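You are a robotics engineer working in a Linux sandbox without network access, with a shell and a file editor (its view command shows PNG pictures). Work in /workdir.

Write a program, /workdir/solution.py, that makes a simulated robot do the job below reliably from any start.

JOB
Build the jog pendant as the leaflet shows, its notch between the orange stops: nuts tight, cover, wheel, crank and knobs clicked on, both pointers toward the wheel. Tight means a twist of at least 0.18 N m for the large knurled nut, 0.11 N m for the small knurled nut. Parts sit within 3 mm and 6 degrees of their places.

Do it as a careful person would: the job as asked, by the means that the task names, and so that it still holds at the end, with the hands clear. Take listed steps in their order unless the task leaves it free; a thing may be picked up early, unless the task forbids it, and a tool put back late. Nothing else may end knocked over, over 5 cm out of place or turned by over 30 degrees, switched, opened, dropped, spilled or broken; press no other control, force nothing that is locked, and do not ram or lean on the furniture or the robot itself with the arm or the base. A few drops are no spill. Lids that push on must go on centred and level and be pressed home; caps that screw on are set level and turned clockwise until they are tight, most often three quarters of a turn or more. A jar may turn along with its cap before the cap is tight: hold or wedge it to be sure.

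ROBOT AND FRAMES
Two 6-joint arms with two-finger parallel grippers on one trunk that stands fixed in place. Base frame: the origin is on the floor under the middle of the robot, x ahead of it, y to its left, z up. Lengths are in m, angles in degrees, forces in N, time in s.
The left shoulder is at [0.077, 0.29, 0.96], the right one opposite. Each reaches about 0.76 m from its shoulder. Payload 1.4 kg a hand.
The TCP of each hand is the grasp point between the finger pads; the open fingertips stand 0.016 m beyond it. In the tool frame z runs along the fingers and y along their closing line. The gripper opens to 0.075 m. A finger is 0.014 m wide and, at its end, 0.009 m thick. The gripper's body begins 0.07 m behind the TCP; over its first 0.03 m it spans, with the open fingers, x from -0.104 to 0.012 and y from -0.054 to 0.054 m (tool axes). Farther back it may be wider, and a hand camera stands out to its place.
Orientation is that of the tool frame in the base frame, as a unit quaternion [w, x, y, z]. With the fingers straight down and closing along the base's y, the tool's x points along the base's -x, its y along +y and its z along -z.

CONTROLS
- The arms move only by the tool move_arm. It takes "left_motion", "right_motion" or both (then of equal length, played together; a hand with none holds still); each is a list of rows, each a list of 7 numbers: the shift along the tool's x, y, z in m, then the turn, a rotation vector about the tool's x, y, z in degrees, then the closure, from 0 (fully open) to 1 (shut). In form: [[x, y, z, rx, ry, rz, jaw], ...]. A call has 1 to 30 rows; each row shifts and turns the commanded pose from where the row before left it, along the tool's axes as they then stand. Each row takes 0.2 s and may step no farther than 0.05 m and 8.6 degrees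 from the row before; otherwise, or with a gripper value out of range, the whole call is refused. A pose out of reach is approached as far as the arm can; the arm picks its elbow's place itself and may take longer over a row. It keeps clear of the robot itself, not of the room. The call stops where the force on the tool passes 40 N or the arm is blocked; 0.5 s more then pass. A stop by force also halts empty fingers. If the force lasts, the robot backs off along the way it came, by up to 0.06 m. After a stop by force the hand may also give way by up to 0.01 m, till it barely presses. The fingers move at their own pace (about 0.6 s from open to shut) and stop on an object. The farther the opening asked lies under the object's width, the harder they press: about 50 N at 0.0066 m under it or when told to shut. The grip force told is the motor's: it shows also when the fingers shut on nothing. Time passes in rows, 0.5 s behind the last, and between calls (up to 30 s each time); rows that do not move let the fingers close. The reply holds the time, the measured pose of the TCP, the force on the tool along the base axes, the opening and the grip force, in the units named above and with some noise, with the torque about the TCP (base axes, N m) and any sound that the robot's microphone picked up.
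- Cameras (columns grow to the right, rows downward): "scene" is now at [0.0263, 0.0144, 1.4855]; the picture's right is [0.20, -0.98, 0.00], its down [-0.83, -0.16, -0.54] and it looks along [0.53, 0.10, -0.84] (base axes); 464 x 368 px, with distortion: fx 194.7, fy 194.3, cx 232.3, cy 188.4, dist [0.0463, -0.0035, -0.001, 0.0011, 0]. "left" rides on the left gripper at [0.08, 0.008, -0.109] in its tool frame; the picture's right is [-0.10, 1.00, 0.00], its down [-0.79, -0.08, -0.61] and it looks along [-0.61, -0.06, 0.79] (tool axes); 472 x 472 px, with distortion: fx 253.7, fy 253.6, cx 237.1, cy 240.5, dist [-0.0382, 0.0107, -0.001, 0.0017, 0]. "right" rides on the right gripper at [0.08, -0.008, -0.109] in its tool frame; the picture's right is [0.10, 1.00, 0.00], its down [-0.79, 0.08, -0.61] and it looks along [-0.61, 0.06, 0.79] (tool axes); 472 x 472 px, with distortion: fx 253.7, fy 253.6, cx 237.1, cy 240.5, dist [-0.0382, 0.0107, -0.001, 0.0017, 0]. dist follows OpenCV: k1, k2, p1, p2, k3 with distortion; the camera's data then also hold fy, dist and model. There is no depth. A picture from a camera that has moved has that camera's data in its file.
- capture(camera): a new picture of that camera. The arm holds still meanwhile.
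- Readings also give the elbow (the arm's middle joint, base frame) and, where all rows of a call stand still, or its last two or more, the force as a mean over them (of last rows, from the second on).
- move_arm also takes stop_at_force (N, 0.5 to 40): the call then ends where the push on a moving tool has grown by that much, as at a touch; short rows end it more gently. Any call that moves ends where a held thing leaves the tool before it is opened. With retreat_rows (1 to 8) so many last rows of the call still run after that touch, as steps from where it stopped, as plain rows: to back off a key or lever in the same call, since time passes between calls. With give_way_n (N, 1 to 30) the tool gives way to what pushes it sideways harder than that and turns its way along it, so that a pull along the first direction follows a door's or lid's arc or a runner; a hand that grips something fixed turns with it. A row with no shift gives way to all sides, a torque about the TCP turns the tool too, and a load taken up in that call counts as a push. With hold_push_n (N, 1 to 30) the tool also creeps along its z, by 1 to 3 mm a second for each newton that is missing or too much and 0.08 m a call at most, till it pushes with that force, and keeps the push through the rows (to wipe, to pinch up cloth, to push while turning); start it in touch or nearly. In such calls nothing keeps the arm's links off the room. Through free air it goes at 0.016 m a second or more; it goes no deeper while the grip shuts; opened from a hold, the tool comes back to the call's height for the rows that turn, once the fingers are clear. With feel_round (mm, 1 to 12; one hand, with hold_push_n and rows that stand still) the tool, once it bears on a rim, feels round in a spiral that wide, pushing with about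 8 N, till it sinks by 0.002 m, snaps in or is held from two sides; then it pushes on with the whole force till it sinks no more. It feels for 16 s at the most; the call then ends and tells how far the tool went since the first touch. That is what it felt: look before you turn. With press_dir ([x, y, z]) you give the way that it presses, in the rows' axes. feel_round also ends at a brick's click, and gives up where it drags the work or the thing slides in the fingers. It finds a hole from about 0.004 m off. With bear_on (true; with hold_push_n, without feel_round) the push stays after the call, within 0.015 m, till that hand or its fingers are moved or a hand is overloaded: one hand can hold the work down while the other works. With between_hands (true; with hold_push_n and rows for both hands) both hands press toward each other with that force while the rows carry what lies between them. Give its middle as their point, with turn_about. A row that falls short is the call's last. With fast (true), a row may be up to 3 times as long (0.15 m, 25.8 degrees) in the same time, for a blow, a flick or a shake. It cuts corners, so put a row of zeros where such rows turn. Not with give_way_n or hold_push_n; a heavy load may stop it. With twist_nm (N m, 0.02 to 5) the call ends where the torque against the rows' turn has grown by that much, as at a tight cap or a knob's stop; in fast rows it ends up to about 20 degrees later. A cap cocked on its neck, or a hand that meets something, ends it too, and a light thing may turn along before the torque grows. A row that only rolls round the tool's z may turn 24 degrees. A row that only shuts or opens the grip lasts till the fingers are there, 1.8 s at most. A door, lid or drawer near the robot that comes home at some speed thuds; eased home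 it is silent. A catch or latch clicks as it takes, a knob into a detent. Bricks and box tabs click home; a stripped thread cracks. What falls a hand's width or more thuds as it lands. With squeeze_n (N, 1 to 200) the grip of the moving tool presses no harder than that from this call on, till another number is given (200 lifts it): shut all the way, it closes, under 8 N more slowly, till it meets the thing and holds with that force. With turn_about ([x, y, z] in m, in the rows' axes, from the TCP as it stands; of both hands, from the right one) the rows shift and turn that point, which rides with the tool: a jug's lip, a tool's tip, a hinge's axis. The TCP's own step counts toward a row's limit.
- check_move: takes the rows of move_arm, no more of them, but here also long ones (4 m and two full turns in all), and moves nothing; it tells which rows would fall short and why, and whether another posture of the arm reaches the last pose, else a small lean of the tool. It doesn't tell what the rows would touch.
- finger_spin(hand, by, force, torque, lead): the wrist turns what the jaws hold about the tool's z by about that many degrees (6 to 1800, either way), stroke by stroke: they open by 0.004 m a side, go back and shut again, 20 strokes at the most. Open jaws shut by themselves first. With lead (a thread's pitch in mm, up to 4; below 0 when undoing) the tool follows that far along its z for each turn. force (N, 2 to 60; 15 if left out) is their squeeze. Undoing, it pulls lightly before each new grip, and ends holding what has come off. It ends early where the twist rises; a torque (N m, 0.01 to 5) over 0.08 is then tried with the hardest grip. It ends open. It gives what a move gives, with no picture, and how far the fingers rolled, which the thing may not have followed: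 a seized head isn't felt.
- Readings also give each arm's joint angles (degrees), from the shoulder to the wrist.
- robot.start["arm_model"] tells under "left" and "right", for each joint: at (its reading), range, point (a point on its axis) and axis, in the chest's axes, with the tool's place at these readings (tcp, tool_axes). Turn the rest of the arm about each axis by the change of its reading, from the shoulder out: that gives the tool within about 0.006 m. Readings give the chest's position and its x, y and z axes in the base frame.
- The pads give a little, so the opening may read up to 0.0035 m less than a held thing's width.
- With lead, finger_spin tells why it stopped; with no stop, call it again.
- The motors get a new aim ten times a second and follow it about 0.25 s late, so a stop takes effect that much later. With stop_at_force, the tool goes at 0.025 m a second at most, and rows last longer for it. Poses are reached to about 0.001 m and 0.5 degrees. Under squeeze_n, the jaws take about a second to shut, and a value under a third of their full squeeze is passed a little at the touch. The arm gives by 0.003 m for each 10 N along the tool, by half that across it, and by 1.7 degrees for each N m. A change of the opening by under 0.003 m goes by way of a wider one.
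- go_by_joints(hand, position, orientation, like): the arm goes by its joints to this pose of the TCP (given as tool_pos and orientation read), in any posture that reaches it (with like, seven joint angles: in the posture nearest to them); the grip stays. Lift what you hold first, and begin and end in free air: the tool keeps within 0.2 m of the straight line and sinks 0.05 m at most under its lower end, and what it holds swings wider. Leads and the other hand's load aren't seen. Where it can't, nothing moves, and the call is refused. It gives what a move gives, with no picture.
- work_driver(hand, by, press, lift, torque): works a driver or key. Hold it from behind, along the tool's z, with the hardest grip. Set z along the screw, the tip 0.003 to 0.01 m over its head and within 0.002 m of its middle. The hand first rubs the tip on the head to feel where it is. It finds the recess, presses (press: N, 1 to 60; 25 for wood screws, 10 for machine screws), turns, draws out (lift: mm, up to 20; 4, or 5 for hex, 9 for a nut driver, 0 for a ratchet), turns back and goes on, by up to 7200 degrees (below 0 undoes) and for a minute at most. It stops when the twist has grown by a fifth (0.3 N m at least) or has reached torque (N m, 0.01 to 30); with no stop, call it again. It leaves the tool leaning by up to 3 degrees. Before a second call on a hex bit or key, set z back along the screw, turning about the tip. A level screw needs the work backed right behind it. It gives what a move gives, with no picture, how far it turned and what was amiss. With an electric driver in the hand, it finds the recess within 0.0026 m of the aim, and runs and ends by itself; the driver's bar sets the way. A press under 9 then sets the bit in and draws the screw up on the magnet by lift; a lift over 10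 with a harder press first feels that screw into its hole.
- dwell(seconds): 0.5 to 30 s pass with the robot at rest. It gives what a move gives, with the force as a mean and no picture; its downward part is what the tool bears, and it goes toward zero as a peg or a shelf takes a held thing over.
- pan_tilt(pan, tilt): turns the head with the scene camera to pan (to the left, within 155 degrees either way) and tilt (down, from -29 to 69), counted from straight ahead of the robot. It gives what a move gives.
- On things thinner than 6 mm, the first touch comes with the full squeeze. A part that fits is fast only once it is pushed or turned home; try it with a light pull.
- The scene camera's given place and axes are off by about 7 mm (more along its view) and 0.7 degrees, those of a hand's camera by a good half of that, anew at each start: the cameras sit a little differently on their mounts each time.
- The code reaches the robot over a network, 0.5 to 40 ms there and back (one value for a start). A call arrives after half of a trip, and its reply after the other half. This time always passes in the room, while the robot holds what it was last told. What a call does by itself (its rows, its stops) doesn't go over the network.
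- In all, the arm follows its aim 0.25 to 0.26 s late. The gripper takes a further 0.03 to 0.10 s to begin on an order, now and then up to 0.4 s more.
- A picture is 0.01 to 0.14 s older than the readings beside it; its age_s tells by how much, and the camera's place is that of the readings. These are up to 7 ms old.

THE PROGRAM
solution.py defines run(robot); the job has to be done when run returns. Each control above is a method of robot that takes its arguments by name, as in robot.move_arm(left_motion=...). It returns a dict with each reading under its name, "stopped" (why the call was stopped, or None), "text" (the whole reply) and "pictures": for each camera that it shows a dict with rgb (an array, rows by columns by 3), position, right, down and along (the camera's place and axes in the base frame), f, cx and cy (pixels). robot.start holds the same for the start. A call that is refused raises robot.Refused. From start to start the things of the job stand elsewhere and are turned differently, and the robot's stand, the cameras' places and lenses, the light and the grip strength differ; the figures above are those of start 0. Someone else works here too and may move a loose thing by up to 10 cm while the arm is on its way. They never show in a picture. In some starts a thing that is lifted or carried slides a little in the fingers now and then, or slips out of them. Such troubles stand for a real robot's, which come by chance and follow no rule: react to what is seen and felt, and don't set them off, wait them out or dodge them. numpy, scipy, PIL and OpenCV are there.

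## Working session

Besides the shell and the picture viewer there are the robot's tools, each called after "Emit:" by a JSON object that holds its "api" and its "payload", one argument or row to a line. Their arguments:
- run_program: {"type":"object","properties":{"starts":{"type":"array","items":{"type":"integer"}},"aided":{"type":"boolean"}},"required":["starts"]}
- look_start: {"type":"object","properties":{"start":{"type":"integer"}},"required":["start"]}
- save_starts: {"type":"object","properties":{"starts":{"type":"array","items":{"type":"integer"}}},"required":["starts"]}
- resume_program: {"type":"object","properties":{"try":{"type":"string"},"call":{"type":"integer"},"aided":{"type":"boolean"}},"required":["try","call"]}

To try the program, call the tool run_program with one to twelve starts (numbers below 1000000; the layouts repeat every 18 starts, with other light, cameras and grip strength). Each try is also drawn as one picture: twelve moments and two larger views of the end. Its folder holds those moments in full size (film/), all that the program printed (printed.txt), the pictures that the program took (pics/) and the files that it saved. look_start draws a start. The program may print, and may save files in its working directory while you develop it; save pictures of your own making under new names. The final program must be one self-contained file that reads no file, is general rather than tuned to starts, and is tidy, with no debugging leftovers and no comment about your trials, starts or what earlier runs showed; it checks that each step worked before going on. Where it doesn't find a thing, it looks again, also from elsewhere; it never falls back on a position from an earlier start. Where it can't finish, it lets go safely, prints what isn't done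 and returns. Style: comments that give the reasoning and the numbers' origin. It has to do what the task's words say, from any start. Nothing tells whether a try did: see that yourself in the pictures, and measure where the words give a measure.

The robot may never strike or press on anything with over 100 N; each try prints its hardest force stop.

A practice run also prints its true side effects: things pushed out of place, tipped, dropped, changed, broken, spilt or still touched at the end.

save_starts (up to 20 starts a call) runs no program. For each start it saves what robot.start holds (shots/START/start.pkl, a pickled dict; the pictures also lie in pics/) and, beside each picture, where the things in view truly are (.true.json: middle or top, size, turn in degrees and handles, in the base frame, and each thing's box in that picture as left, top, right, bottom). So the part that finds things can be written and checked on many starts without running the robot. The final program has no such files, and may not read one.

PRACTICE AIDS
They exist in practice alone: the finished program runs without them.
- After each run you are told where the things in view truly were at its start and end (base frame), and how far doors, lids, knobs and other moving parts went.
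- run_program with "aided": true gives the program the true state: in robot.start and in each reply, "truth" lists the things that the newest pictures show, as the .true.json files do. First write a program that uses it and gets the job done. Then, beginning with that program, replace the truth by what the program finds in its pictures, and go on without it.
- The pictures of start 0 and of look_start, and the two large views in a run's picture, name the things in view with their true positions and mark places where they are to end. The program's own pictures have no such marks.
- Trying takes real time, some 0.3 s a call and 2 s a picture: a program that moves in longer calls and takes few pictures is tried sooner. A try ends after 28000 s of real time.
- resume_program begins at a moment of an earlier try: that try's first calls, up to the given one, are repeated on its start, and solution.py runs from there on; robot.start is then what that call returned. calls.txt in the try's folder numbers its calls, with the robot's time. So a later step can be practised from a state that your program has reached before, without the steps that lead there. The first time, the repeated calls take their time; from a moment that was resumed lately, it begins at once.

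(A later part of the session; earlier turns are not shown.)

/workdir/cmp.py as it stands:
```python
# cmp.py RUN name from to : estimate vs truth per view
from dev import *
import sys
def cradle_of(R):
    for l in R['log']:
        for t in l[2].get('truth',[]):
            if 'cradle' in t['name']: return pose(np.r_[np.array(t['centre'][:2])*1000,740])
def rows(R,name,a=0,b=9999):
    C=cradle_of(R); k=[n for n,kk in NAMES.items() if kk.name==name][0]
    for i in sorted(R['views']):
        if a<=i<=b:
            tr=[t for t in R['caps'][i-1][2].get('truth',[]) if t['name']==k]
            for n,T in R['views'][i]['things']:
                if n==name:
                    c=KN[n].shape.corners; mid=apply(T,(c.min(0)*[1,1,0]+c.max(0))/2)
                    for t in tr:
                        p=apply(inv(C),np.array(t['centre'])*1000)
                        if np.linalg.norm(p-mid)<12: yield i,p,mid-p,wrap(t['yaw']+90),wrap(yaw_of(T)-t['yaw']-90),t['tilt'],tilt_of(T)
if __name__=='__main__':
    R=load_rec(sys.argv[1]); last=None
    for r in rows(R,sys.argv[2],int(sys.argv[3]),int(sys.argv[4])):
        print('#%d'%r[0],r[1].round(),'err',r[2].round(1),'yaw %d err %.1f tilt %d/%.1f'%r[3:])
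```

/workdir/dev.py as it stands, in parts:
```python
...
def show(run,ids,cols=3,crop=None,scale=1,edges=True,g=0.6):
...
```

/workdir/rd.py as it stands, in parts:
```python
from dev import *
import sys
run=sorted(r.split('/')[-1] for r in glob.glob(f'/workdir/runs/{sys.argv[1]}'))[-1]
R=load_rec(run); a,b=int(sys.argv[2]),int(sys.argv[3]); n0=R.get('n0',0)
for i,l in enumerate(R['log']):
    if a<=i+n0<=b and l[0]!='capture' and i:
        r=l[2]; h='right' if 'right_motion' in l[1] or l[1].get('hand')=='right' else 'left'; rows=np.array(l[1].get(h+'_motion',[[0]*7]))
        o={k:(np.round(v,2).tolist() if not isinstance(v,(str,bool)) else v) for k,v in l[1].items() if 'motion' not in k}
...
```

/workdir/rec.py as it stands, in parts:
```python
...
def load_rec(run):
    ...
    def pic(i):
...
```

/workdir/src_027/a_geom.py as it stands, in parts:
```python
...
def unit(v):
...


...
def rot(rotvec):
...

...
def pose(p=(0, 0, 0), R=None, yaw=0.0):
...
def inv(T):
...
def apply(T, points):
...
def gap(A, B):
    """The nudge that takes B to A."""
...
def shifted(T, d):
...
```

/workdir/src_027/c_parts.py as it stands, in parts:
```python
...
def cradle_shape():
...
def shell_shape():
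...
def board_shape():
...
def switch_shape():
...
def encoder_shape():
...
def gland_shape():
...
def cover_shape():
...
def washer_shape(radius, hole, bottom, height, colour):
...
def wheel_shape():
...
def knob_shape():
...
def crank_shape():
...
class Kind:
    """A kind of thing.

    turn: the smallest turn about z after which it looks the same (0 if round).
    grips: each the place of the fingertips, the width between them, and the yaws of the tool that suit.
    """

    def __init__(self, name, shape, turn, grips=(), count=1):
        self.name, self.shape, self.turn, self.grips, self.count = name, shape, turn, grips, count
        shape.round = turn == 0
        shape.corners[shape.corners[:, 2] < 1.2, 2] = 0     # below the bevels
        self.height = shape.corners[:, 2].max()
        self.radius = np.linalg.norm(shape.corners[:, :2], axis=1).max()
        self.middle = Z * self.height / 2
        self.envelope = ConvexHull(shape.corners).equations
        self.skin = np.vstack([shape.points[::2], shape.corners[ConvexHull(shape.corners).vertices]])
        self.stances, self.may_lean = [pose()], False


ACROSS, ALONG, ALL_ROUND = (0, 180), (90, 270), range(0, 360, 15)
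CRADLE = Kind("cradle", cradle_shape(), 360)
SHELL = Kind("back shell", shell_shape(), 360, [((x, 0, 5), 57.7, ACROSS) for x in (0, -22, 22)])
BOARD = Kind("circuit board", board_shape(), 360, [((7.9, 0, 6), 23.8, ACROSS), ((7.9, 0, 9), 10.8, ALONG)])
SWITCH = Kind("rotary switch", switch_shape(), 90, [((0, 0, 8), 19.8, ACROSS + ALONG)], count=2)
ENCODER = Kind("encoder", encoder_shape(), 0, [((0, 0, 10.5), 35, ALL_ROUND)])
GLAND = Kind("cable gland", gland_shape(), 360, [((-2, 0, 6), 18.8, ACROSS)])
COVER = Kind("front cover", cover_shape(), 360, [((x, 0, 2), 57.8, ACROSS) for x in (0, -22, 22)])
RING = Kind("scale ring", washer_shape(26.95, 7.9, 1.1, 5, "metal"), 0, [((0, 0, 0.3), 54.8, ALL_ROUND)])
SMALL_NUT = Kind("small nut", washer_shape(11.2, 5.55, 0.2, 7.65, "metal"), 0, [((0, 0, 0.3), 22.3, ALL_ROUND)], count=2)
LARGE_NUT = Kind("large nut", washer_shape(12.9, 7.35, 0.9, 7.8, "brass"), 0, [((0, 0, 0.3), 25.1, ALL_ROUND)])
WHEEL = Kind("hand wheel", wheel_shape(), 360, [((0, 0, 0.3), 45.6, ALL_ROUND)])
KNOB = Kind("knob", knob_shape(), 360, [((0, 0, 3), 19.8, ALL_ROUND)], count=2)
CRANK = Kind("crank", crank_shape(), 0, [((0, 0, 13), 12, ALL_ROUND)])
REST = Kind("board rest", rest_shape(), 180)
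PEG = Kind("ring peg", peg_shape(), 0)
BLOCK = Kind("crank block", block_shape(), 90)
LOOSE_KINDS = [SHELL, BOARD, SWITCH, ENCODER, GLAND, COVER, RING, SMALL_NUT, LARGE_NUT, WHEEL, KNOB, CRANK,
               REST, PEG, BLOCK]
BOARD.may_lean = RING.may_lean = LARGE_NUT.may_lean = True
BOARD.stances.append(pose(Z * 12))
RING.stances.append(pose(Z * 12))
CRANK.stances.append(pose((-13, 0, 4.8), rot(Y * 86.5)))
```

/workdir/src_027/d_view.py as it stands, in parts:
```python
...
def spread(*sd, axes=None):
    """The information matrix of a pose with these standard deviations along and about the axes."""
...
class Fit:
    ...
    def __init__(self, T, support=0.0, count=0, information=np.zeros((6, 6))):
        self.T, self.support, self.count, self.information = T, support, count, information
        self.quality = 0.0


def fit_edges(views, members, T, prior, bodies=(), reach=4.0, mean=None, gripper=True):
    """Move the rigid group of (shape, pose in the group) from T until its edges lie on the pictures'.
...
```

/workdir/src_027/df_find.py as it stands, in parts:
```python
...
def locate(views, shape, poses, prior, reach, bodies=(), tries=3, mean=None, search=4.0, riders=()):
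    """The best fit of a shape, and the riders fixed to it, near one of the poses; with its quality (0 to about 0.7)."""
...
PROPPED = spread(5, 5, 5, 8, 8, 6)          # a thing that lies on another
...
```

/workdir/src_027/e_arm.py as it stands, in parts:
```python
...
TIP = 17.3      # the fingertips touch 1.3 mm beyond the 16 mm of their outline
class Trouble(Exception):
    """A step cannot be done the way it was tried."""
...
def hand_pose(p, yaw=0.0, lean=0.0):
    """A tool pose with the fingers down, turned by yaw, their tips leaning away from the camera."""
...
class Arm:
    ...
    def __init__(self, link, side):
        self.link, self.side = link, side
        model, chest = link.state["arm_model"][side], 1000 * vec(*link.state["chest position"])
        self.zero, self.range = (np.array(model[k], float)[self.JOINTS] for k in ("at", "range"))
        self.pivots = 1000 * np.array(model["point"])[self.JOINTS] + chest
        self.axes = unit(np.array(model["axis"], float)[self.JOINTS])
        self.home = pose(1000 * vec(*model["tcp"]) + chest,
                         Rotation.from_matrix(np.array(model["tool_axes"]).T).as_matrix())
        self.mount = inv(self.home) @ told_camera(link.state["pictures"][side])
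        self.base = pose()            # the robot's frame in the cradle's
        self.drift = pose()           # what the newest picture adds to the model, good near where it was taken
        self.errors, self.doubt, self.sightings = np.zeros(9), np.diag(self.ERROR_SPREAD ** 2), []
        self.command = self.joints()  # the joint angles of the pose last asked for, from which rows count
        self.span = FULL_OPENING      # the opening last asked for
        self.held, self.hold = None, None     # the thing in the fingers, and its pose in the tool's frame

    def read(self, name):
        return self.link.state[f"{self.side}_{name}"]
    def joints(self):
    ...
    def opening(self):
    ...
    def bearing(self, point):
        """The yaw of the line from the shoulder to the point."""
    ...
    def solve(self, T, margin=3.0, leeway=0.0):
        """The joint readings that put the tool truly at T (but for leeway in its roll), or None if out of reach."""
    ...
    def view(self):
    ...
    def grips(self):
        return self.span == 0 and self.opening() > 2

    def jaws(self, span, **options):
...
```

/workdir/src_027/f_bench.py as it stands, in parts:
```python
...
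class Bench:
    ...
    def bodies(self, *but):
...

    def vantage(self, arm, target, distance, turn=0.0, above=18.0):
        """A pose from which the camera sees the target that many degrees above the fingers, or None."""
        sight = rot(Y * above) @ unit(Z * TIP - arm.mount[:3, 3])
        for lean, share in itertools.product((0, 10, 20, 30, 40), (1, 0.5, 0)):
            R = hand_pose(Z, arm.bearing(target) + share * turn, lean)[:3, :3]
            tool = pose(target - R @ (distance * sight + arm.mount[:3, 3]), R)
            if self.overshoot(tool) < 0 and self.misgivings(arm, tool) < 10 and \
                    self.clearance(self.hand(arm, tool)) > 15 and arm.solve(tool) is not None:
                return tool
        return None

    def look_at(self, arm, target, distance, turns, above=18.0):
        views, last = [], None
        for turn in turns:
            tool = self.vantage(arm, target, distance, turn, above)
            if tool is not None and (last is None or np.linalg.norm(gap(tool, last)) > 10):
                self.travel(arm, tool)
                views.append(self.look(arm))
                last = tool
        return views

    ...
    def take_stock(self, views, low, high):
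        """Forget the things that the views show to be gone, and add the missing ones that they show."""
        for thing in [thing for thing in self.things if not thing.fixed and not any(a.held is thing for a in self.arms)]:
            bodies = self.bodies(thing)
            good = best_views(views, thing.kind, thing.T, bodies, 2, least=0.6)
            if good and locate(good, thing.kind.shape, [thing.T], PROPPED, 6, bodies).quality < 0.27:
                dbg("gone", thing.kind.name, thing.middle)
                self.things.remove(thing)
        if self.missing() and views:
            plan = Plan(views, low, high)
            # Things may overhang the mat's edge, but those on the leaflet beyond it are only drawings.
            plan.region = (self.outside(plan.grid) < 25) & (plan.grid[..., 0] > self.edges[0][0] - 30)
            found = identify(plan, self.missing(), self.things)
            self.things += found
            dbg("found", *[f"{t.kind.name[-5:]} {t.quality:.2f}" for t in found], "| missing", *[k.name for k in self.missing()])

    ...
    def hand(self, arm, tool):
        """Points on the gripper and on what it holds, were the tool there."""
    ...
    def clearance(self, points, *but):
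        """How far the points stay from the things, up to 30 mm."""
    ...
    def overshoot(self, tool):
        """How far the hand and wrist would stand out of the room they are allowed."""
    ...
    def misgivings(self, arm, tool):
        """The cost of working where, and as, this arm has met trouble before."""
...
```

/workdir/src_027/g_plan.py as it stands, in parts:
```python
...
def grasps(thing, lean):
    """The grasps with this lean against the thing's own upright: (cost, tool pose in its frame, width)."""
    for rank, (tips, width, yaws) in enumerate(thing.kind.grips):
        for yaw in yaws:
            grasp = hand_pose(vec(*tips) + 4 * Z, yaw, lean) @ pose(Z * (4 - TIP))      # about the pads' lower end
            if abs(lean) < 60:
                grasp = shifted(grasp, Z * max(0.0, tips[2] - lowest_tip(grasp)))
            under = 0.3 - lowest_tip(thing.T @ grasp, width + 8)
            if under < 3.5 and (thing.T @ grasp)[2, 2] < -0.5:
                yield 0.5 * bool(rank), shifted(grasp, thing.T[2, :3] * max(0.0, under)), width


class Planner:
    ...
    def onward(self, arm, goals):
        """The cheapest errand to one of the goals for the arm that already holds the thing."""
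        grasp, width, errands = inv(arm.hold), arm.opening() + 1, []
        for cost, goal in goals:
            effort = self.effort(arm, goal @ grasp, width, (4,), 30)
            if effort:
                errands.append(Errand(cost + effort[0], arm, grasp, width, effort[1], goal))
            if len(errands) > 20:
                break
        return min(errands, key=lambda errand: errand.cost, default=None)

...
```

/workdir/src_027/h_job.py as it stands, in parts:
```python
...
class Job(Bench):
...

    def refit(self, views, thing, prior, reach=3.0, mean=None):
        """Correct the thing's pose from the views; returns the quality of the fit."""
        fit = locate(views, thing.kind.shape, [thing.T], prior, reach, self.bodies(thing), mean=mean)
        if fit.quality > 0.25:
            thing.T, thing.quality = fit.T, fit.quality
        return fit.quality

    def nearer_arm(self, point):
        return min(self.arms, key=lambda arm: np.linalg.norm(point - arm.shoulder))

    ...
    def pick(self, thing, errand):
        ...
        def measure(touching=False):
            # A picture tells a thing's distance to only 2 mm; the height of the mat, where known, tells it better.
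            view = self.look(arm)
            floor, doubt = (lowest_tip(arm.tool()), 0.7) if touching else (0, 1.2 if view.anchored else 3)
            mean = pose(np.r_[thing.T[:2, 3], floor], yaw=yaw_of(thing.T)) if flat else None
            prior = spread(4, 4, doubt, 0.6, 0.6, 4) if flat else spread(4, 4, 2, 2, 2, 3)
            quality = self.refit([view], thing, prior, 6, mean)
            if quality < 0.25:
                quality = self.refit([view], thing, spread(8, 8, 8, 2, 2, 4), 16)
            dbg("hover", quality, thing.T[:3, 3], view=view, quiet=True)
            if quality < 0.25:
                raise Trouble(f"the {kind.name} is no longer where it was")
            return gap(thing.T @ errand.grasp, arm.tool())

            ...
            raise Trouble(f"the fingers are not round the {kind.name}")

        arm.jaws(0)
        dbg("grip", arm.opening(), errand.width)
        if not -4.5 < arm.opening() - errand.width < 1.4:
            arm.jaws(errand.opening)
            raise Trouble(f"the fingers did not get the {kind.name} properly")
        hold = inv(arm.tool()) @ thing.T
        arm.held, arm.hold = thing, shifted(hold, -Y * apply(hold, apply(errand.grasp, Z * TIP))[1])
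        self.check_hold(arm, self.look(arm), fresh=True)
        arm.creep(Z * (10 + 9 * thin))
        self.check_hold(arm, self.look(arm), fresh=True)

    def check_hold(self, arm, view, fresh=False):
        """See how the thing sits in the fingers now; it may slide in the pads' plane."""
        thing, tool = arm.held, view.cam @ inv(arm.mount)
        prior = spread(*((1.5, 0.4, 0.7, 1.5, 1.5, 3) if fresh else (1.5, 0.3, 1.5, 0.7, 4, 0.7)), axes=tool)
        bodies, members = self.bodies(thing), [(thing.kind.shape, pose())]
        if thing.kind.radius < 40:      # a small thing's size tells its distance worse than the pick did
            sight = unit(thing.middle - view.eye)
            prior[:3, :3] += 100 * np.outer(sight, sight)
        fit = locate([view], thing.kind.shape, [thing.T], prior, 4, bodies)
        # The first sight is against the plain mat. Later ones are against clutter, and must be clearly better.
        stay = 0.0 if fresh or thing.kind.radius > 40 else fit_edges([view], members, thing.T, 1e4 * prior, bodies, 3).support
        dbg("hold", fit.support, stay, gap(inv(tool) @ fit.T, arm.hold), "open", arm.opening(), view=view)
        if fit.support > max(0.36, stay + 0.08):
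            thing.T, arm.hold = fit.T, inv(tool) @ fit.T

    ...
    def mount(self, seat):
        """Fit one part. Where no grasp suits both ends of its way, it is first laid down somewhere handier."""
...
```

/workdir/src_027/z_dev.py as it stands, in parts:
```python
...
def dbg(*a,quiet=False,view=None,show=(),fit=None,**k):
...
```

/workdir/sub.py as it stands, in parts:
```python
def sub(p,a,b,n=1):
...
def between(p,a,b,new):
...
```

```bash
cd /workdir; cat q2.py; echo ------; cat q3.py; echo ------; cat q4.py; echo -----; cat dev.py | head -60; ls runs | tail -12
```

```text
from cmp import *
from scipy.optimize import least_squares
from scipy.special import ndtr
ARROW=np.array([(-1.3, 2.25, 15.8), (8.2, 0, 15.8), (-1.3, -2.25, 15.8)])
def pointing(view, T, mode, blur=1.1, free=False):
    disc = view.pixels(apply(T, [(7.2 * np.cos(a), 7.2 * np.sin(a), 15.8) for a in np.radians(np.arange(0, 360, 15))]))
    mask = cv2.fillConvexPoly(np.zeros(view.image.shape[:2], np.uint8), np.int32(disc.round()), 1)
    uv = np.argwhere(mask)[:, ::-1]
    r,g,b = view.image[mask > 0].T
    white = dict(r=r, ratio=r/(b+1), diff=r-b, log=np.log(r+4)-np.log(b+4))[mode]
    def misfit(p):
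        A=ARROW+(np.array([(p[3],p[4],0),(p[5],0,0),(p[3],-p[4],0)]) if free else 0)
        a = view.pixels(apply(T @ pose((p[0], p[1], 0), yaw=p[2]), A))
        along = unit(np.roll(a, -1, axis=0) - a)
        d = (uv[:, None] - a) * along[:, ::-1] * (-1, 1)
        d = ndtr(d.sum(axis=2) / blur)
        B = np.c_[np.maximum(d[:, 0] + d[:, 1] - 1, 0) * d[:, 2], np.ones(len(uv)), uv - uv.mean(axis=0)]
        return B @ np.linalg.lstsq(B, white, rcond=None)[0] - white
    fit = least_squares(misfit, np.zeros(6 if free else 3), x_scale=(1, 1, 10,1,1,1)[:6 if free else 3], max_nfev=20)
    return fit.x, 1 - fit.fun.var() / white.var()
D=[]
for run in ('027_start7','027_start0','027_start9'):
    R=load_rec(run); C=cradle_of(R); out=[]
    for i in sorted(R['views']):
        if run[-1]!='9' and i<380 and i>30 or run[-1]=='9' and i>300: continue
        tr=[t for t in R['caps'][i-1][2].get('truth',[]) if t['name']=='selector knob']
        if not tr: continue
        v=getview(R,i)
        for n,T in v.named:
            if n!='knob': continue
            mid=apply(T,KNOB.middle); d=np.linalg.norm(mid-v.eye)
            for t in tr:
                if np.linalg.norm(apply(inv(C),np.array(t['centre'])*1000)-mid)<5 and d<215 and v.sees(apply(T,[(0,0,15.9),(6,0,15.9)]),[b for b in v.things if b[1] is not T]).all():
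                    f=fit_edges([v],[(KNOB.shape,pose())],T,spread(2,2,2,.5,.5,2),[],4); el=90-angle_between(v.eye-mid,T[:3,2])
                    row=[int(run[-1]),i,el,wrap(t['yaw']+90-np.degrees(np.arctan2(*(mid-v.eye)[1::-1])))]
                    for mode in ('r','ratio','diff','log'):
                        x,q=pointing(v,f.T,mode); row+=[wrap(yaw_of(f.T)+x[2]-t['yaw']-90),q]
                    if el>45: row+=list(pointing(v,f.T,'r',free=True)[0][3:])
                    else: row+=[np.nan]*3
                    D.append(row)
D=np.array(D); np.set_printoptions(precision=2); print(D[::9]); print(np.nanmedian(D[:,-3:],axis=0))
for lo,hi in ((0,25),(25,40),(40,90)):
    s=D[(D[:,2]>=lo)&(D[:,2]<hi)]
    print(lo,len(s),[('%.1f %.1f q%.2f'%(np.sqrt((s[:,k]**2).mean()),np.abs(s[:,k]).max(),np.median(s[:,k+1]))) for k in (4,6,8,10)])
------
from cmp import *
R=load_rec('027_start0')
ids=[i for i in sorted(R['views']) if i<=32]; print(ids)
vs=[getview(R,i) for i in ids if i<=32]
plan=Plan(vs,(-220,-500),(350,500)); C=cradle_of(R)
for T in plan.proposals(CRANK,4):
    views=best_views(vs,CRANK,T,[],2); t=examine(views,CRANK,T,[]) if views else None
    print(T[:3,3],tilt_of(T),[v.index for v in views],t and (t.quality,t.middle,tilt_of(t.T)))
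T=pose((137,-205,0)); views=best_views(vs,CRANK,T,[],3); t=examine(views[:2],CRANK,T,[]); print([v.index for v in views],t.quality,t.middle)
print([(v.index,np.linalg.norm(v.eye-T[:3,3]).round(),v.sees(apply(T,CRANK.shape.paints[0][1])).mean().round(1)) for v in vs])
------
from cmp import *
ims=[]
for run,p,yaw in (('027_start6',(-79,348,0),29),('027_start4',(-94,362,0),174),('027_start9',(-39,290,0),13)):
    R=load_rec(run); vs=[getview(R,i) for i in sorted(R['views']) if i<=33]; T=pose(p,yaw=yaw)@pose((4.2,0,0))
    views=best_views(vs,GLAND,T,[],3); print(run,[(v.index,np.linalg.norm(v.eye-p).round(),v.eye.round()) for v in views])
    if views:
        t=examine(views[:2],GLAND,T,[]); print(t.quality,t.middle,mat_round(views[:2],t,[]),[colour_scores(v,[t.body]) for v in views])
    plan=Plan(vs,(-220,-500),(350,500)); print([ (P[:2,3].round()) for P in plan.proposals(GLAND,4)])
    for v in (views+views)[:2]: ims.append(np.ascontiguousarray(draw(v,[],scale=.9)))
sheet(ims,3)
-----
from rec import *
from sheet import sheet,gam
import glob as _g
for f in sorted(_g.glob('/workdir/src/[a-y]*_*.py')): exec(open(f).read())
NAMES={'back shell':SHELL,'circuit board':BOARD,'rotary switch':SWITCH,'round encoder':ENCODER,'cable gland':GLAND,'front cover':COVER,'scale ring':RING,'small knurled nut':SMALL_NUT,'large knurled nut':LARGE_NUT,'hand wheel':WHEEL,'selector knob':KNOB,'crank handle':CRANK,'board rest':REST,'ring peg':PEG,'crank block':BLOCK,'assembly cradle':CRADLE}
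def truth_T(t,C=np.eye(4)):
    k=NAMES[t['name']]; T=pose(np.array(t['centre'])*1000,yaw=t['yaw']+90)
    c=k.shape.corners; T=T@pose(-(c.min(0)*[1,1,0]+c.max(0))/2)
    return inv(C)@T
def draw(v,items,scale=2,g=0.6,bodies=()):
    im=cv2.resize(gam(v.rgb,g),None,fx=scale,fy=scale,interpolation=cv2.INTER_CUBIC)
    for it in items:
        _,uv,_=v.edges([it[:2]],bodies)
        for u in uv: cv2.circle(im,tuple(np.round(((u+.5)*scale-.5)*8).astype(int)),5,it[2] if len(it)>2 else (255,0,255),-1,cv2.LINE_AA,3)
    return im[::-1,::-1]
def mkview(R,m,C):
    p=R['pic'](m[1]); v=View(p,inv(C)@m[2],[(s,inv(m[3])@T) for s,T in fingers_at(m[4])+[(PALM,pose())]]); v.rgb=p['rgb']; v.hand=m[5]; return v
def dbg(*a,**k): pass
KN={k.name:k for k in LOOSE_KINDS+[CRADLE]}
def getview(R,i):
    d=R['views'][i]; p=R['pic'](i); v=View(p,d['cam'],list(zip([FINGERS[-1],FINGERS[1],PALM],d['gripper']))); v.rgb=p['rgb']; v.index=i
    v.things=[(KN[n].shape,T) for n,T in d['things']]; v.named=d['things']; return v
def show(run,ids,cols=3,crop=None,scale=1,edges=True,g=0.6):
    R=load_rec(run) if isinstance(run,str) else run; ims=[]
    for i in ids:
        if i in R['views']:
            v=getview(R,i); im=cv2.resize(gam(v.rgb,g),None,fx=scale,fy=scale,interpolation=cv2.INTER_CUBIC)
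            for k,it in enumerate(v.things if edges else []):
                _,uv,_=v.edges([it],v.things[:k]+v.things[k+1:])
                for u in uv: cv2.circle(im,tuple(np.round(((u+.5)*scale-.5)*8).astype(int)),4,(255,0,255) if k else (0,200,255),-1,cv2.LINE_AA,3)
        else: im=cv2.resize(gam(R['pic'](i)['rgb'],g),None,fx=scale,fy=scale,interpolation=cv2.INTER_CUBIC)
        if crop: im=im[int(crop[1]*scale):int(crop[3]*scale),int(crop[0]*scale):int(crop[2]*scale)]
        im=np.ascontiguousarray(im[::-1,::-1]); cv2.putText(im,str(i),(4,16),0,.55,(255,255,0),2); ims.append(im)
    sheet(ims,min(cols,len(ims)))
023_start16
023_start3
023_start5
024_start5
025_start5
026_start5
027_start0
027_start2
027_start4
027_start6
027_start7
027_start9
```

```bash
cd /workdir; cat layouts.py | head -30; cat cmp.py | head -30; cat rec.py; grep -n "offset\|descend\|standing\|shoved\|eased\|errand\|seated\|DONE" runs/027_start7/log.txt | grep -v offset | tail -75 | cut -c1-170
```

```text
from dev import *
import json
def layout(s):
    th={}
    for f in glob.glob(f'/workdir/shots/{s}/pics/*.true.json'):
        for t in json.load(open(f))['things']:
            if t['name'] in NAMES and 'yaw' in t: th[(t['name'],tuple(np.round(t['centre'],2)))]=t
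    return list(th.values())
if __name__=='__main__':
    ims=[]
    for s in range(18):
        im=np.full((330,500,3),255,np.uint8)
        px=lambda p:np.stack([250-(p[...,1]-100)*.55,320-(p[...,0]-220)*.55],-1).astype(np.int32)
        for t in layout(s):
            k=NAMES[t['name']]; T=truth_T(t); c=apply(T,k.shape.corners)
            col=(255,0,0) if t['tilt']>2 else (0,0,255) if t['foot_top_z'][0]>.742 else (0,0,0)
            cv2.polylines(im,[cv2.convexHull(px(c))],True,col,1)
            cv2.putText(im,k.name.split()[-1][:2],tuple(px(T[:3,3])+(-6,3)),0,.3,(0,120,0))
            if k.turn==360: cv2.line(im,tuple(px(T[:3,3])),tuple(px(apply(T,X*k.radius))),(200,100,0))
        for y in(290,-290): cv2.circle(im,tuple(px(vec(60,y))),int(575*.55),(200,200,200))
        cv2.putText(im,str(s),(5,15),0,.5,(0,0,0)); cv2.rectangle(im,(0,0),(499,329),(0,0,0)); ims.append(im)
    sheet(ims[:9],3,'v/a.png'); sheet(ims[9:],3,'v/b.png')
# cmp.py RUN name from to : estimate vs truth per view
from dev import *
import sys
def cradle_of(R):
    for l in R['log']:
        for t in l[2].get('truth',[]):
            if 'cradle' in t['name']: return pose(np.r_[np.array(t['centre'][:2])*1000,740])
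def rows(R,name,a=0,b=9999):
    C=cradle_of(R); k=[n for n,kk in NAMES.items() if kk.name==name][0]
    for i in sorted(R['views']):
        if a<=i<=b:
            tr=[t for t in R['caps'][i-1][2].get('truth',[]) if t['name']==k]
            for n,T in R['views'][i]['things']:
                if n==name:
                    c=KN[n].shape.corners; mid=apply(T,(c.min(0)*[1,1,0]+c.max(0))/2)
                    for t in tr:
                        p=apply(inv(C),np.array(t['centre'])*1000)
                        if np.linalg.norm(p-mid)<12: yield i,p,mid-p,wrap(t['yaw']+90),wrap(yaw_of(T)-t['yaw']-90),t['tilt'],tilt_of(T)
if __name__=='__main__':
    R=load_rec(sys.argv[1]); last=None
    for r in rows(R,sys.argv[2],int(sys.argv[3]),int(sys.argv[4])):
        print('#%d'%r[0],r[1].round(),'err',r[2].round(1),'yaw %d err %.1f tilt %d/%.1f'%r[3:])
import pickle,glob,json,cv2,numpy as np
np.set_printoptions(precision=2,suppress=True,linewidth=200)
def load_rec(run):
    R=pickle.load(open(f'/workdir/runs/{run}/rec.pkl','rb'))
    files=sorted([f for f in glob.glob(f'/workdir/runs/{run}/pics/*.png') if not f.split('/')[-1].startswith('000_')],key=lambda f:int(f.split('/')[-1].split('_')[0]))
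    caps=[l for l in R['log'] if l[0]=='capture']
    files=files[len(files)-len(caps):]
    def pic(i):
        l=caps[i-1]; p=dict(l[2]['pictures'][l[1]['camera']]); p['rgb']=cv2.imread(files[i-1])[...,::-1].copy(); p['index']=i; return p
    R['pic']=pic; R['caps']=caps; R['files']=files
    return R
1201: 901 1316s errand large nut left 1.78 yaw -45.05 lean 20.00 open 39.10
1204: 906 1330s   descend 19.82 [-1.9 -0.8 -0.3 0.6 0.5 -0.0]
1207: 908 1332s   descend 11.82 [0.6 -0.9 -1.9 -0.1 -0.2 0.1]
1210: 910 1334s   descend 11.82 [2.3 -0.0 3.4 -0.1 -0.1 0.2]
1213: 912 1336s   descend 11.82 [2.1 0.6 1.1 -0.2 -0.2 0.2]
1216: 914 1338s   descend 11.82 [0.9 1.8 -0.7 0.0 0.0 0.1]
1219: 916 1340s   descend 11.82 [0.9 1.3 0.5 0.0 -0.0 0.2]
1222: 918 1342s   descend 11.82 [1.1 0.0 2.1 -0.0 -0.1 0.1]
1235: 932 1358s   descend 26.80 [-0.1 -0.0 -3.7 -0.2 0.4 -0.3]
1240: 934 1361s   descend 21.80 [-0.7 0.8 -0.9 -0.2 0.0 0.1]
1245: 936 1363s   descend 17.80 [0.0 0.4 -0.7 -0.3 -0.1 0.1]
1250: 939 1367s standing large nut [0.5 -0.3 0.5 -0.6 0.2 0.4] 4.60
1255: 946 1378s seated large nut 0.61 [-0.5 0.3 -0.2 -1.6 0.1 -0.0] [46.0 -0.5 54.1] [True, True] #350
1259: 949 1382s   descend 25 [-1.1 -3.1 1.0 -0.0 -1.2 -0.4]
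1262: 951 1384s   descend 20 [-0.3 0.5 -0.6 0.2 0.0 -0.2]
1265: 953 1385s   descend 15 [-1.2 0.6 -2.6 0.3 0.4 -0.2]
1268: 955 1387s   descend 15 [0.3 -0.2 -0.3 0.3 0.3 -0.2]
1349:1049 1556s seated large nut 0.61 [-0.3 0.5 -0.5 0.5 -0.5 0.0] [46.2 -0.2 50.8] [True, True] #375
1350:1049 1556s DONE large nut 1 cover [0 0 39] 0 0 d nut [46 0 55] -9 0 d nut [-10 0 49] -11 0 d nut [-44 0 49] -115 0
1369:1066 1590s   descend 27.40 [1.2 -3.7 1.5 -0.6 -0.3 -0.6]
1372:1068 1592s   descend 19.40 [-0.5 -0.0 -2.3 -0.2 0.1 -0.1]
1390:1092 1628s errand wheel left 0.07 yaw -15.67 lean 0.00 open 59.60
1394:1097 1640s   descend 28 [0.0 -1.5 -3.2 0.3 1.0 0.3]
1398:1099 1642s   descend 20 [0.7 -0.2 -0.4 0.2 0.1 -0.0]
1414:1111 1657s   descend 21 [2.2 4.7 -1.0 -0.7 -0.3 0.2]
1419:1113 1659s   descend 16 [0.8 -1.2 0.7 -0.1 0.1 -0.2]
1424:1115 1661s   descend 12 [-1.3 -0.1 -3.3 0.2 0.5 -0.1]
1429:1117 1664s   descend 12 [0.9 -1.3 3.1 -0.1 0.1 -0.2]
1434:1119 1666s   descend 12 [-0.5 0.1 -3.1 0.2 0.2 0.2]
1440:1122 1670s standing wheel [-0.1 -0.1 0.8 0.1 0.1 0.2] 3.20
1445:1129 1681s seated hand wheel 0.62 [-0.5 0.2 0.3 0.1 0.7 -0.6] [46.0 -0.0 60.5] [True, True] #401
1447:1129 1681s DONE wheel 2 cover [0 0 39] 0 0 d nut [46 0 55] -9 0 wheel [46 0 67] 0 0 d nut [-10 0 49] -11 0 d nut [-44 0 49] -115 0
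1475:1157 1741s   descend 25.39 [-2.2 2.0 -2.9 -0.0 0.1 -1.2]
1478:1159 1743s   descend 17.39 [0.4 0.4 6.7 -0.2 -0.6 -1.0]
1502:1185 1772s errand near knob left 0.29 yaw -74.55 lean 0.00 open 33.80
1506:1188 1778s   descend 25.08 [-0.4 -4.0 3.7 0.2 -0.1 -1.6]
1510:1190 1780s   descend 17.08 [-0.7 -0.0 -4.2 0.3 0.1 -1.1]
1535:1209 1802s   descend 20.80 [1.4 0.2 -2.8 -0.4 -0.2 -0.0]
1540:1211 1804s   descend 15.80 [0.8 -0.2 1.0 -0.3 0.1 -0.1]
1545:1213 1805s   descend 11.80 [-0.0 -0.0 -0.3 -0.4 0.1 -0.1]
1551:1216 1810s standing near knob [0.1 0.8 2.1 0.2 0.1 -0.0] 3.40
1556:1223 1820s seated knob 0.48 [-0.4 -0.2 -0.7 -0.4 2.2 2.4] [-44.1 0.1 53.7] [True, True] #434
1558:1223 1820s DONE near knob 3 cover [0 0 39] 0 0 d nut [46 0 55] -9 0 wheel [46 0 67] 0 0 d nut [-10 0 49] -11 0 d nut [-44 0 49] -115 0  knob [-44 0 61] 6 0
1568:1234 1844s   descend 25.55 [-4.7 1.1 -0.2 -0.7 -0.5 -1.8]
1572:1236 1846s   descend 17.55 [0.8 1.3 3.0 0.5 -0.7 -1.7]
1576:1238 1847s   descend 17.55 [0.2 -0.5 -1.2 0.1 0.2 -2.2]
1580:1240 1849s   descend 17.55 [-0.1 -0.6 -2.0 0.2 0.6 -1.4]
1602:1263 1880s errand far knob left 0.28 yaw -59.13 lean 0.00 open 33.80
1606:1270 1895s   descend 26.14 [1.0 -2.4 0.8 0.1 1.1 0.2]
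1610:1272 1896s   descend 18.14 [2.7 -2.2 -0.1 1.5 0.4 -0.3]
1614:1274 1898s   descend 18.14 [2.7 -3.6 -5.1 1.2 0.7 -0.9]
1618:1276 1900s   descend 18.14 [3.6 -3.6 -3.1 -0.7 -0.1 -1.8]
1622:1278 1902s   descend 18.14 [5.0 -3.3 1.5 -1.0 -0.4 -1.8]
1626:1280 1904s   descend 18.14 [6.0 -5.2 3.7 -1.1 -1.3 0.2]
1630:1282 1906s   descend 18.14 [0.3 0.3 3.2 0.1 0.4 -0.0]
1655:1298 1921s   descend 20.80 [-1.0 4.2 -6.3 -0.0 0.4 -0.1]
1660:1300 1924s   descend 15.80 [-1.4 -1.6 3.2 -0.1 0.3 -0.2]
1665:1302 1926s   descend 11.80 [-0.9 -1.7 0.2 -0.1 -0.0 0.2]
1670:1304 1928s   descend 11.80 [-1.1 -1.2 0.9 -0.1 -0.0 0.1]
1675:1306 1930s   descend 11.80 [-0.2 -0.9 0.7 -0.1 -0.1 0.2]
1681:1309 1935s standing far knob [0.1 -0.3 0.6 0.1 -0.0 0.2] 6.10
1686:1316 1947s seated knob 0.49 [-1.1 -0.1 -0.0 -1.3 3.3 -0.2] [-10.5 -0.0 54.4] [True, True] #469
1688:1316 1947s DONE far knob 4 cover [0 0 39] 0 0 wheel [46 0 67] 0 0 d nut [-10 0 49] -11 0 d nut [-44 0 49] -115 0  knob [-44 0 61] 6 0  knob [-10 0 61] 1 0
1695:1327 1967s errand crank right 0.64 yaw 14.99 lean 20.00 open 26
1698:1330 1972s   descend 25.52 [0.4 1.8 -0.4 -0.3 -0.5 -0.3]
1701:1332 1974s   descend 17.52 [3.2 2.0 11.2 0.2 -0.8 -0.1]
1704:1334 1976s   descend 17.52 [-1.6 -0.1 -2.2 -0.2 0.5 -0.1]
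1707:1336 1978s   descend 17.52 [1.1 0.6 3.2 -0.2 0.0 -0.2]
1710:1338 1980s   descend 17.52 [-0.6 -0.5 -0.4 -0.1 0.3 -0.2]
1727:1352 1997s   descend 20 [-0.1 1.8 -0.9 0.4 -0.1 0.3]
1732:1354 1999s   descend 15 [-0.9 -0.5 -0.4 0.1 0.2 0.0]
1737:1356 2001s   descend 11 [-0.6 -0.4 -0.7 0.1 0.2 -0.0]
1743:1359 2006s standing crank [-0.6 -0.8 0.3 0.0 0.3 -0.1] 3.40
1748:1368 2019s seated crank 0.50 [-0.4 -0.6 1.0 -0.8 -0.0 -0.0] [45.8 -15.4 66.9] [True, True] #487
1750:1368 2019s DONE crank 5 cover [0 0 39] 0 0 wheel [46 0 67] 0 0 andle [46 -15 79] 166 0 d nut [-10 0 49] -11 0 d nut [-44 0 49] -115 0  knob [-44 0 61] 6 0  knob [-10
```

```bash
cd /workdir; sed -n 1600,1640p runs/027_start7/log.txt | cut -c1-150; python3 rd.py 027_start7 1268 1284
```

```text
1263 1880s inspect knob 0.64 [1.3 1.4 0.6 0.0 0.3 1.1] tilt 0.91 [52.9 -78.7 8.7] #448
1263 1880s direct 0.28
1263 1880s errand far knob left 0.28 yaw -59.13 lean 0.00 open 33.80
1270 1895s look left off=[-1.4 0.9 -2.2 0.2 -0.0 0.1] q=0.61 n=420
1270 1895s look  #449
1270 1895s hover 0.65 [52.7 -78.2 0.2] #449
1270 1895s   descend 26.14 [1.0 -2.4 0.8 0.1 1.1 0.2]
1272 1896s look left off=[0.0 -0.0 -0.0 0.0 0.0 0.0] q=0.35 n=465
1272 1896s look  #450
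1272 1896s hover 0.65 [59.1 -83.9 7.2] #450
1272 1896s   descend 18.14 [2.7 -2.2 -0.1 1.5 0.4 -0.3]
1274 1898s look left off=[-2.6 3.6 -1.6 0.1 -0.1 0.2] q=0.60 n=423
1274 1898s look  #451
1274 1898s hover 0.64 [53.0 -78.4 -1.2] #451
1274 1898s   descend 18.14 [2.7 -3.6 -5.1 1.2 0.7 -0.9]
1276 1900s look left off=[-1.6 3.4 -1.6 0.3 -0.1 0.1] q=0.61 n=437
1276 1900s look  #452
1276 1900s hover 0.62 [52.8 -78.0 0.1] #452
1276 1900s   descend 18.14 [3.6 -3.6 -3.1 -0.7 -0.1 -1.8]
1278 1902s look left off=[-2.8 3.7 -2.1 0.3 0.2 0.1] q=0.59 n=437
1278 1902s look  #453
1278 1902s hover 0.62 [52.7 -78.0 0.3] #453
1278 1902s   descend 18.14 [5.0 -3.3 1.5 -1.0 -0.4 -1.8]
1280 1904s look left off=[-6.4 6.0 -2.4 0.3 1.0 -0.1] q=0.49 n=461
1280 1904s look  #454
1280 1904s hover 0.59 [51.3 -78.0 0.7] #454
1280 1904s   descend 18.14 [6.0 -5.2 3.7 -1.1 -1.3 0.2]
1282 1906s look left off=[0.6 1.0 1.5 -0.3 -0.6 0.1] q=0.63 n=358
1282 1906s look  #455
1282 1906s hover 0.61 [52.8 -78.2 0.0] #455
1282 1906s   descend 18.14 [0.3 0.3 3.2 0.1 0.4 -0.0]
1284 1908s look left off=[-0.7 2.1 -2.0 0.2 0.1 0.0] q=0.61 n=331
1284 1908s look  #456
1284 1908s hover 0.61 [52.8 -78.3 -0.0] #456
1286 1909s look left off=[-0.1 1.7 -0.7 0.1 -0.1 0.1] q=0.62 n=298
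1286 1909s look  #457
1286 1909s hover 0.61 [52.8 -78.2 0.1] #457
1288 1910s look left off=[-0.2 1.7 -0.8 0.2 -0.0 0.0] q=0.59 n=280
1288 1910s look  #458
1288 1910s hover 0.65 [53.0 -78.3 0.0] #458
1290 1912s look left off=[-0.0 1.5 -1.2 0.1 -0.1 0.0] q=0.59 n=291
1268 1893.2 move_a 5 [ 2.7 -0.2  5.6] [0. 0. 0.] {} pos [447.8  -1.7 778.6] F [2.6, -2.7, -1.1] T [0.07, 0.02, 0.0] op 0.034 
1269 1894.7 move_a 5 [-4.   1.5 -8.2] [-0. -1. -0.] {} pos [451.1  -3.1 787.3] F [7.2, -6.5, -1.1] T [0.04, 0.02, 0.0] op 0.034 
1271 1896.4 move_a 3 [-2.3 -0.3  7.4] [ 1.  1. -0.] {} pos [455.9  -8.3 784.4] F [-6.9, 5.8, 0.5] T [0.02, -0.05, 0.01] op 0.034 
1273 1898.2 move_a 4 [ 2.1 -1.   0.1] [-0.  1.  0.] {} pos [452.7  -5.6 782.8] F [6.7, -5.6, -1.5] T [0.02, 0.08, 0.04] op 0.034 
1275 1900.2 move_a 4 [ 2.3 -1.5  2.2] [0. 1. 0.] {} pos [449.8  -5.8 783.5] F [-7.6, 6.5, 1.1] T [0.0, -0.04, -0.06] op 0.034 
1277 1902.0 move_a 4 [-2.   0.6  1.2] [ 0. -0.  1.] {} pos [449.8  -5.2 777.8] F [3.3, -1.9, 0.0] T [0.0, 0.04, 0.06] op 0.034 
1279 1903.8 move_a 5 [-2.2  1.2 -0.7] [ 0. -0.  1.] {} pos [451.   -5.8 777.6] F [-2.9, 3.0, 0.1] T [-0.02, 0.0, -0.01] op 0.034 
1281 1905.7 move_a 5 [-1.1  0.3 -1.6] [-0. -1. -0.] {} pos [451.   -6.3 773.7] F [7.2, -5.8, -1.5] T [0.04, 0.02, 0.0] op 0.034 
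1283 1907.5 move_a 5 [ 0.6  0.  11.9] [-0. -0.  0.] {} pos [452.2  -6.9 767.8] F [6.2, -4.6, -0.8] T [0.01, -0.01, -0.01] op 0.034 
```

```bash
cd /workdir; cat > e1.py <<'EOF'
from sub import *
# 1. grips
between('c_parts.py','ACROSS, ALONG, ALL_ROUND =','REST = Kind(','''ACROSS, ALONG, ALL_ROUND = (0, 180), (90, 270), range(0, 360, 15)


def rim_grips(width):
    """A thin round thing is best taken with the fingertips at its very bottom."""
    return [((0, 0, 0.3), width, ALL_ROUND, 0), ((0, 0, 2), width, ALL_ROUND, 3)]


CRADLE = Kind("cradle", cradle_shape(), 360)
SHELL = Kind("back shell", shell_shape(), 360,
             [((x, 0, 5), 57.7, ACROSS, abs(x) / 40) for x in (0, -22, 22)]
             + [((20, y, 8.5), 2.7, ACROSS, 6) for y in (-27.7, 27.7)])       # by one wall
BOARD = Kind("circuit board", board_shape(), 360, [((7.9, 0, 6), 23.8, ACROSS, 0), ((7.9, 0, 9), 10.8, ALONG, 0.5)])
SWITCH = Kind("rotary switch", switch_shape(), 90, [((0, 0, 8), 19.8, ACROSS + ALONG, 0)], count=2)
ENCODER = Kind("encoder", encoder_shape(), 0, [((0, 0, 10.5), 35, ALL_ROUND, 0)])
GLAND = Kind("cable gland", gland_shape(), 360, [((-2, 0, 6), 18.8, ACROSS, 0), ((-4.2, 0, 1.5), 35.8, ALONG, 6)])
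COVER = Kind("front cover", cover_shape(), 360, [((x, 0, 2), 57.8, ACROSS, abs(x) / 40) for x in (0, -22, 22)])
RING = Kind("scale ring", washer_shape(26.95, 7.9, 1.1, 5, "metal"), 0, rim_grips(54.8))
SMALL_NUT = Kind("small nut", washer_shape(11.2, 5.55, 0.2, 7.65, "metal"), 0, rim_grips(22.3), count=2)
LARGE_NUT = Kind("large nut", washer_shape(12.9, 7.35, 0.9, 7.8, "brass"), 0, rim_grips(25.1))
WHEEL = Kind("hand wheel", wheel_shape(), 360, rim_grips(45.6))
KNOB = Kind("knob", knob_shape(), 360, [((0, 0, 3), 19.8, ALL_ROUND, 0)], count=2)
CRANK = Kind("crank", crank_shape(), 0, [((0, 0, 13), 12, ALL_ROUND, 0)])
''')
sub('c_parts.py','grips: each the place of the fingertips, the width between them, and the yaws of the tool that suit.','grips: each the place of the fingertips, the width between them, the yaws of the tool that suit, and a cost.')
sub('g_plan.py','for rank, (tips, width, yaws) in enumerate(thing.kind.grips):','for tips, width, yaws, cost in thing.kind.grips:')
sub('g_plan.py','yield 0.5 * bool(rank), ','yield cost, ')
sub('e_arm.py','''        self.held, self.hold = None, None     # the thing in the fingers, and its pose in the tool's frame
''','''        self.held, self.hold = None, None     # the thing in the fingers, and its pose in the tool's frame
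        self.width = None             # the width it was gripped at; None once it has slipped out
''')
sub('e_arm.py','''                self.command = self.joints()
                return reply["stopped"]''','''                self.command = self.joints()
                self.width = None if "left the tool" in reply["stopped"] else self.width
                return reply["stopped"]''')
sub('e_arm.py','''        return self.span == 0 and self.opening() > 2
''','''        return self.span == 0 and self.width is not None and self.opening() > self.width / 2 - 1.5
''')
sub('h_job.py','''        arm.held, arm.hold = thing, shifted(hold, -Y * apply(hold, apply(errand.grasp, Z * TIP))[1])
''','''        arm.held, arm.hold = thing, shifted(hold, -Y * apply(hold, apply(errand.grasp, Z * TIP))[1])
        arm.width = errand.width
''')
sub('h_job.py','''        thing, tool = arm.held, view.cam @ inv(arm.mount)
        prior =''','''        thing, tool = arm.held, view.cam @ inv(arm.mount)
        if not arm.grips():
            raise Trouble(f"the {thing.kind.name} has slipped out of the fingers")
        prior =''')
sub('g_plan.py','grasp, width, errands = inv(arm.hold), arm.opening() + 1, []','grasp, width, errands = inv(arm.hold), arm.width, []')

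# 2. vantage
between('f_bench.py','    def vantage(','    def look_at(','''    def vantage(self, arm, target, distance, turn=0.0, above=18.0):
        """A pose from which the camera sees the target that many degrees above the fingers, or None.

        As far as reach and room demand it, the hand leans, turns less, or keeps off the side of the bench.
        """
        sight = rot(Y * above) @ unit(Z * TIP - arm.mount[:3, 3])
        options = itertools.product((0, 10, 20, 30, 40), (1, 0.5, 0), (0, 30, 60, 90))
        for lean, share, aside in sorted(options, key=lambda option: np.dot(option, (1 / 12, -2, 1 / 25))):
            R = hand_pose(Z, arm.bearing(target) + share * turn, lean)[:3, :3]
            tool = pose(target - Y * aside * np.sign(target[1]) - R @ (distance * sight + arm.mount[:3, 3]), R)
            if self.overshoot(tool) < 0 and self.misgivings(arm, tool) < 10 and \\
                    self.clearance(self.hand(arm, tool)) > 15 and arm.solve(tool) is not None:
                return tool
        return None

''')

# 3. still there
sub('d_view.py','''        self.quality = 0.0


def fit_edges''','''        self.quality = 0.0      # the support, less what the colours and other things say against it
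        self.slip = 0.0         # how far the pictures had to be shifted to agree

    @property
    def plausible(self):
        """Good enough for a thing that is expected there; seen at a glancing angle, its colours may not show."""
        return self.quality > 0.26 or self.support > 0.45


def fit_edges''')
sub('f_bench.py','if good and locate(good, thing.kind.shape, [thing.T], PROPPED, 6, bodies).quality < 0.27:','if good and not locate(good, thing.kind.shape, [thing.T], PROPPED, 6, bodies).plausible:')
between('h_job.py','    def refit(','    def nearer_arm','''    def refit(self, views, thing, prior, reach=3.0, mean=None):
        """Correct the thing's pose from the views; tells whether they showed it."""
        fit = locate(views, thing.kind.shape, [thing.T], prior, reach, self.bodies(thing), mean=mean)
        dbg("refit", thing.kind.name, fit.support, fit.T[:3, 3], fit=fit, view=views[0], quiet=True)
        if fit.plausible:
            thing.T = fit.T
        return fit.plausible

''')
between('h_job.py','            quality = self.refit([view], thing, prior, 6, mean)','            return gap(thing.T @ errand.grasp','''            if not (self.refit([view], thing, prior, 6, mean) or self.refit([view], thing, spread(8, 8, 8, 2, 2, 4), 16)):
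                raise Trouble(f"the {kind.name} is no longer where it was")
''')
EOF
python3 e1.py; grep -n "quality" src/h_job.py
```

```text
72:            dbg("inspect", thing.kind.name, seen.quality, gap(seen.T, thing.T), "tilt", tilt_of(seen.T), seen.middle, view=views[-1])
73:            if seen.quality > 0.29:
74:                thing.T, thing.quality = seen.T, seen.quality
321:        quality = self.refit(views[::-1], thing, spread(2, 2, 3, 4, 4, 4), 4)
322:        dbg("seated", thing.kind.name, quality, gap(thing.T, place), thing.T[:3, 3], [v.anchored for v in views], view=views[-1])
323:        return gap(thing.T, place), quality
331:        miss, quality = self.measure_seated(views, thing, place)
333:        if not seat.clicks and not (quality > 0.25 and level and np.linalg.norm(miss[:2]) < 2 and miss[2] < 1.8):
471:        miss, quality = self.measure_seated(self.two_views(arm, foot), nut, down)
473:        if quality > 0.25 and miss[2] > 2:
```

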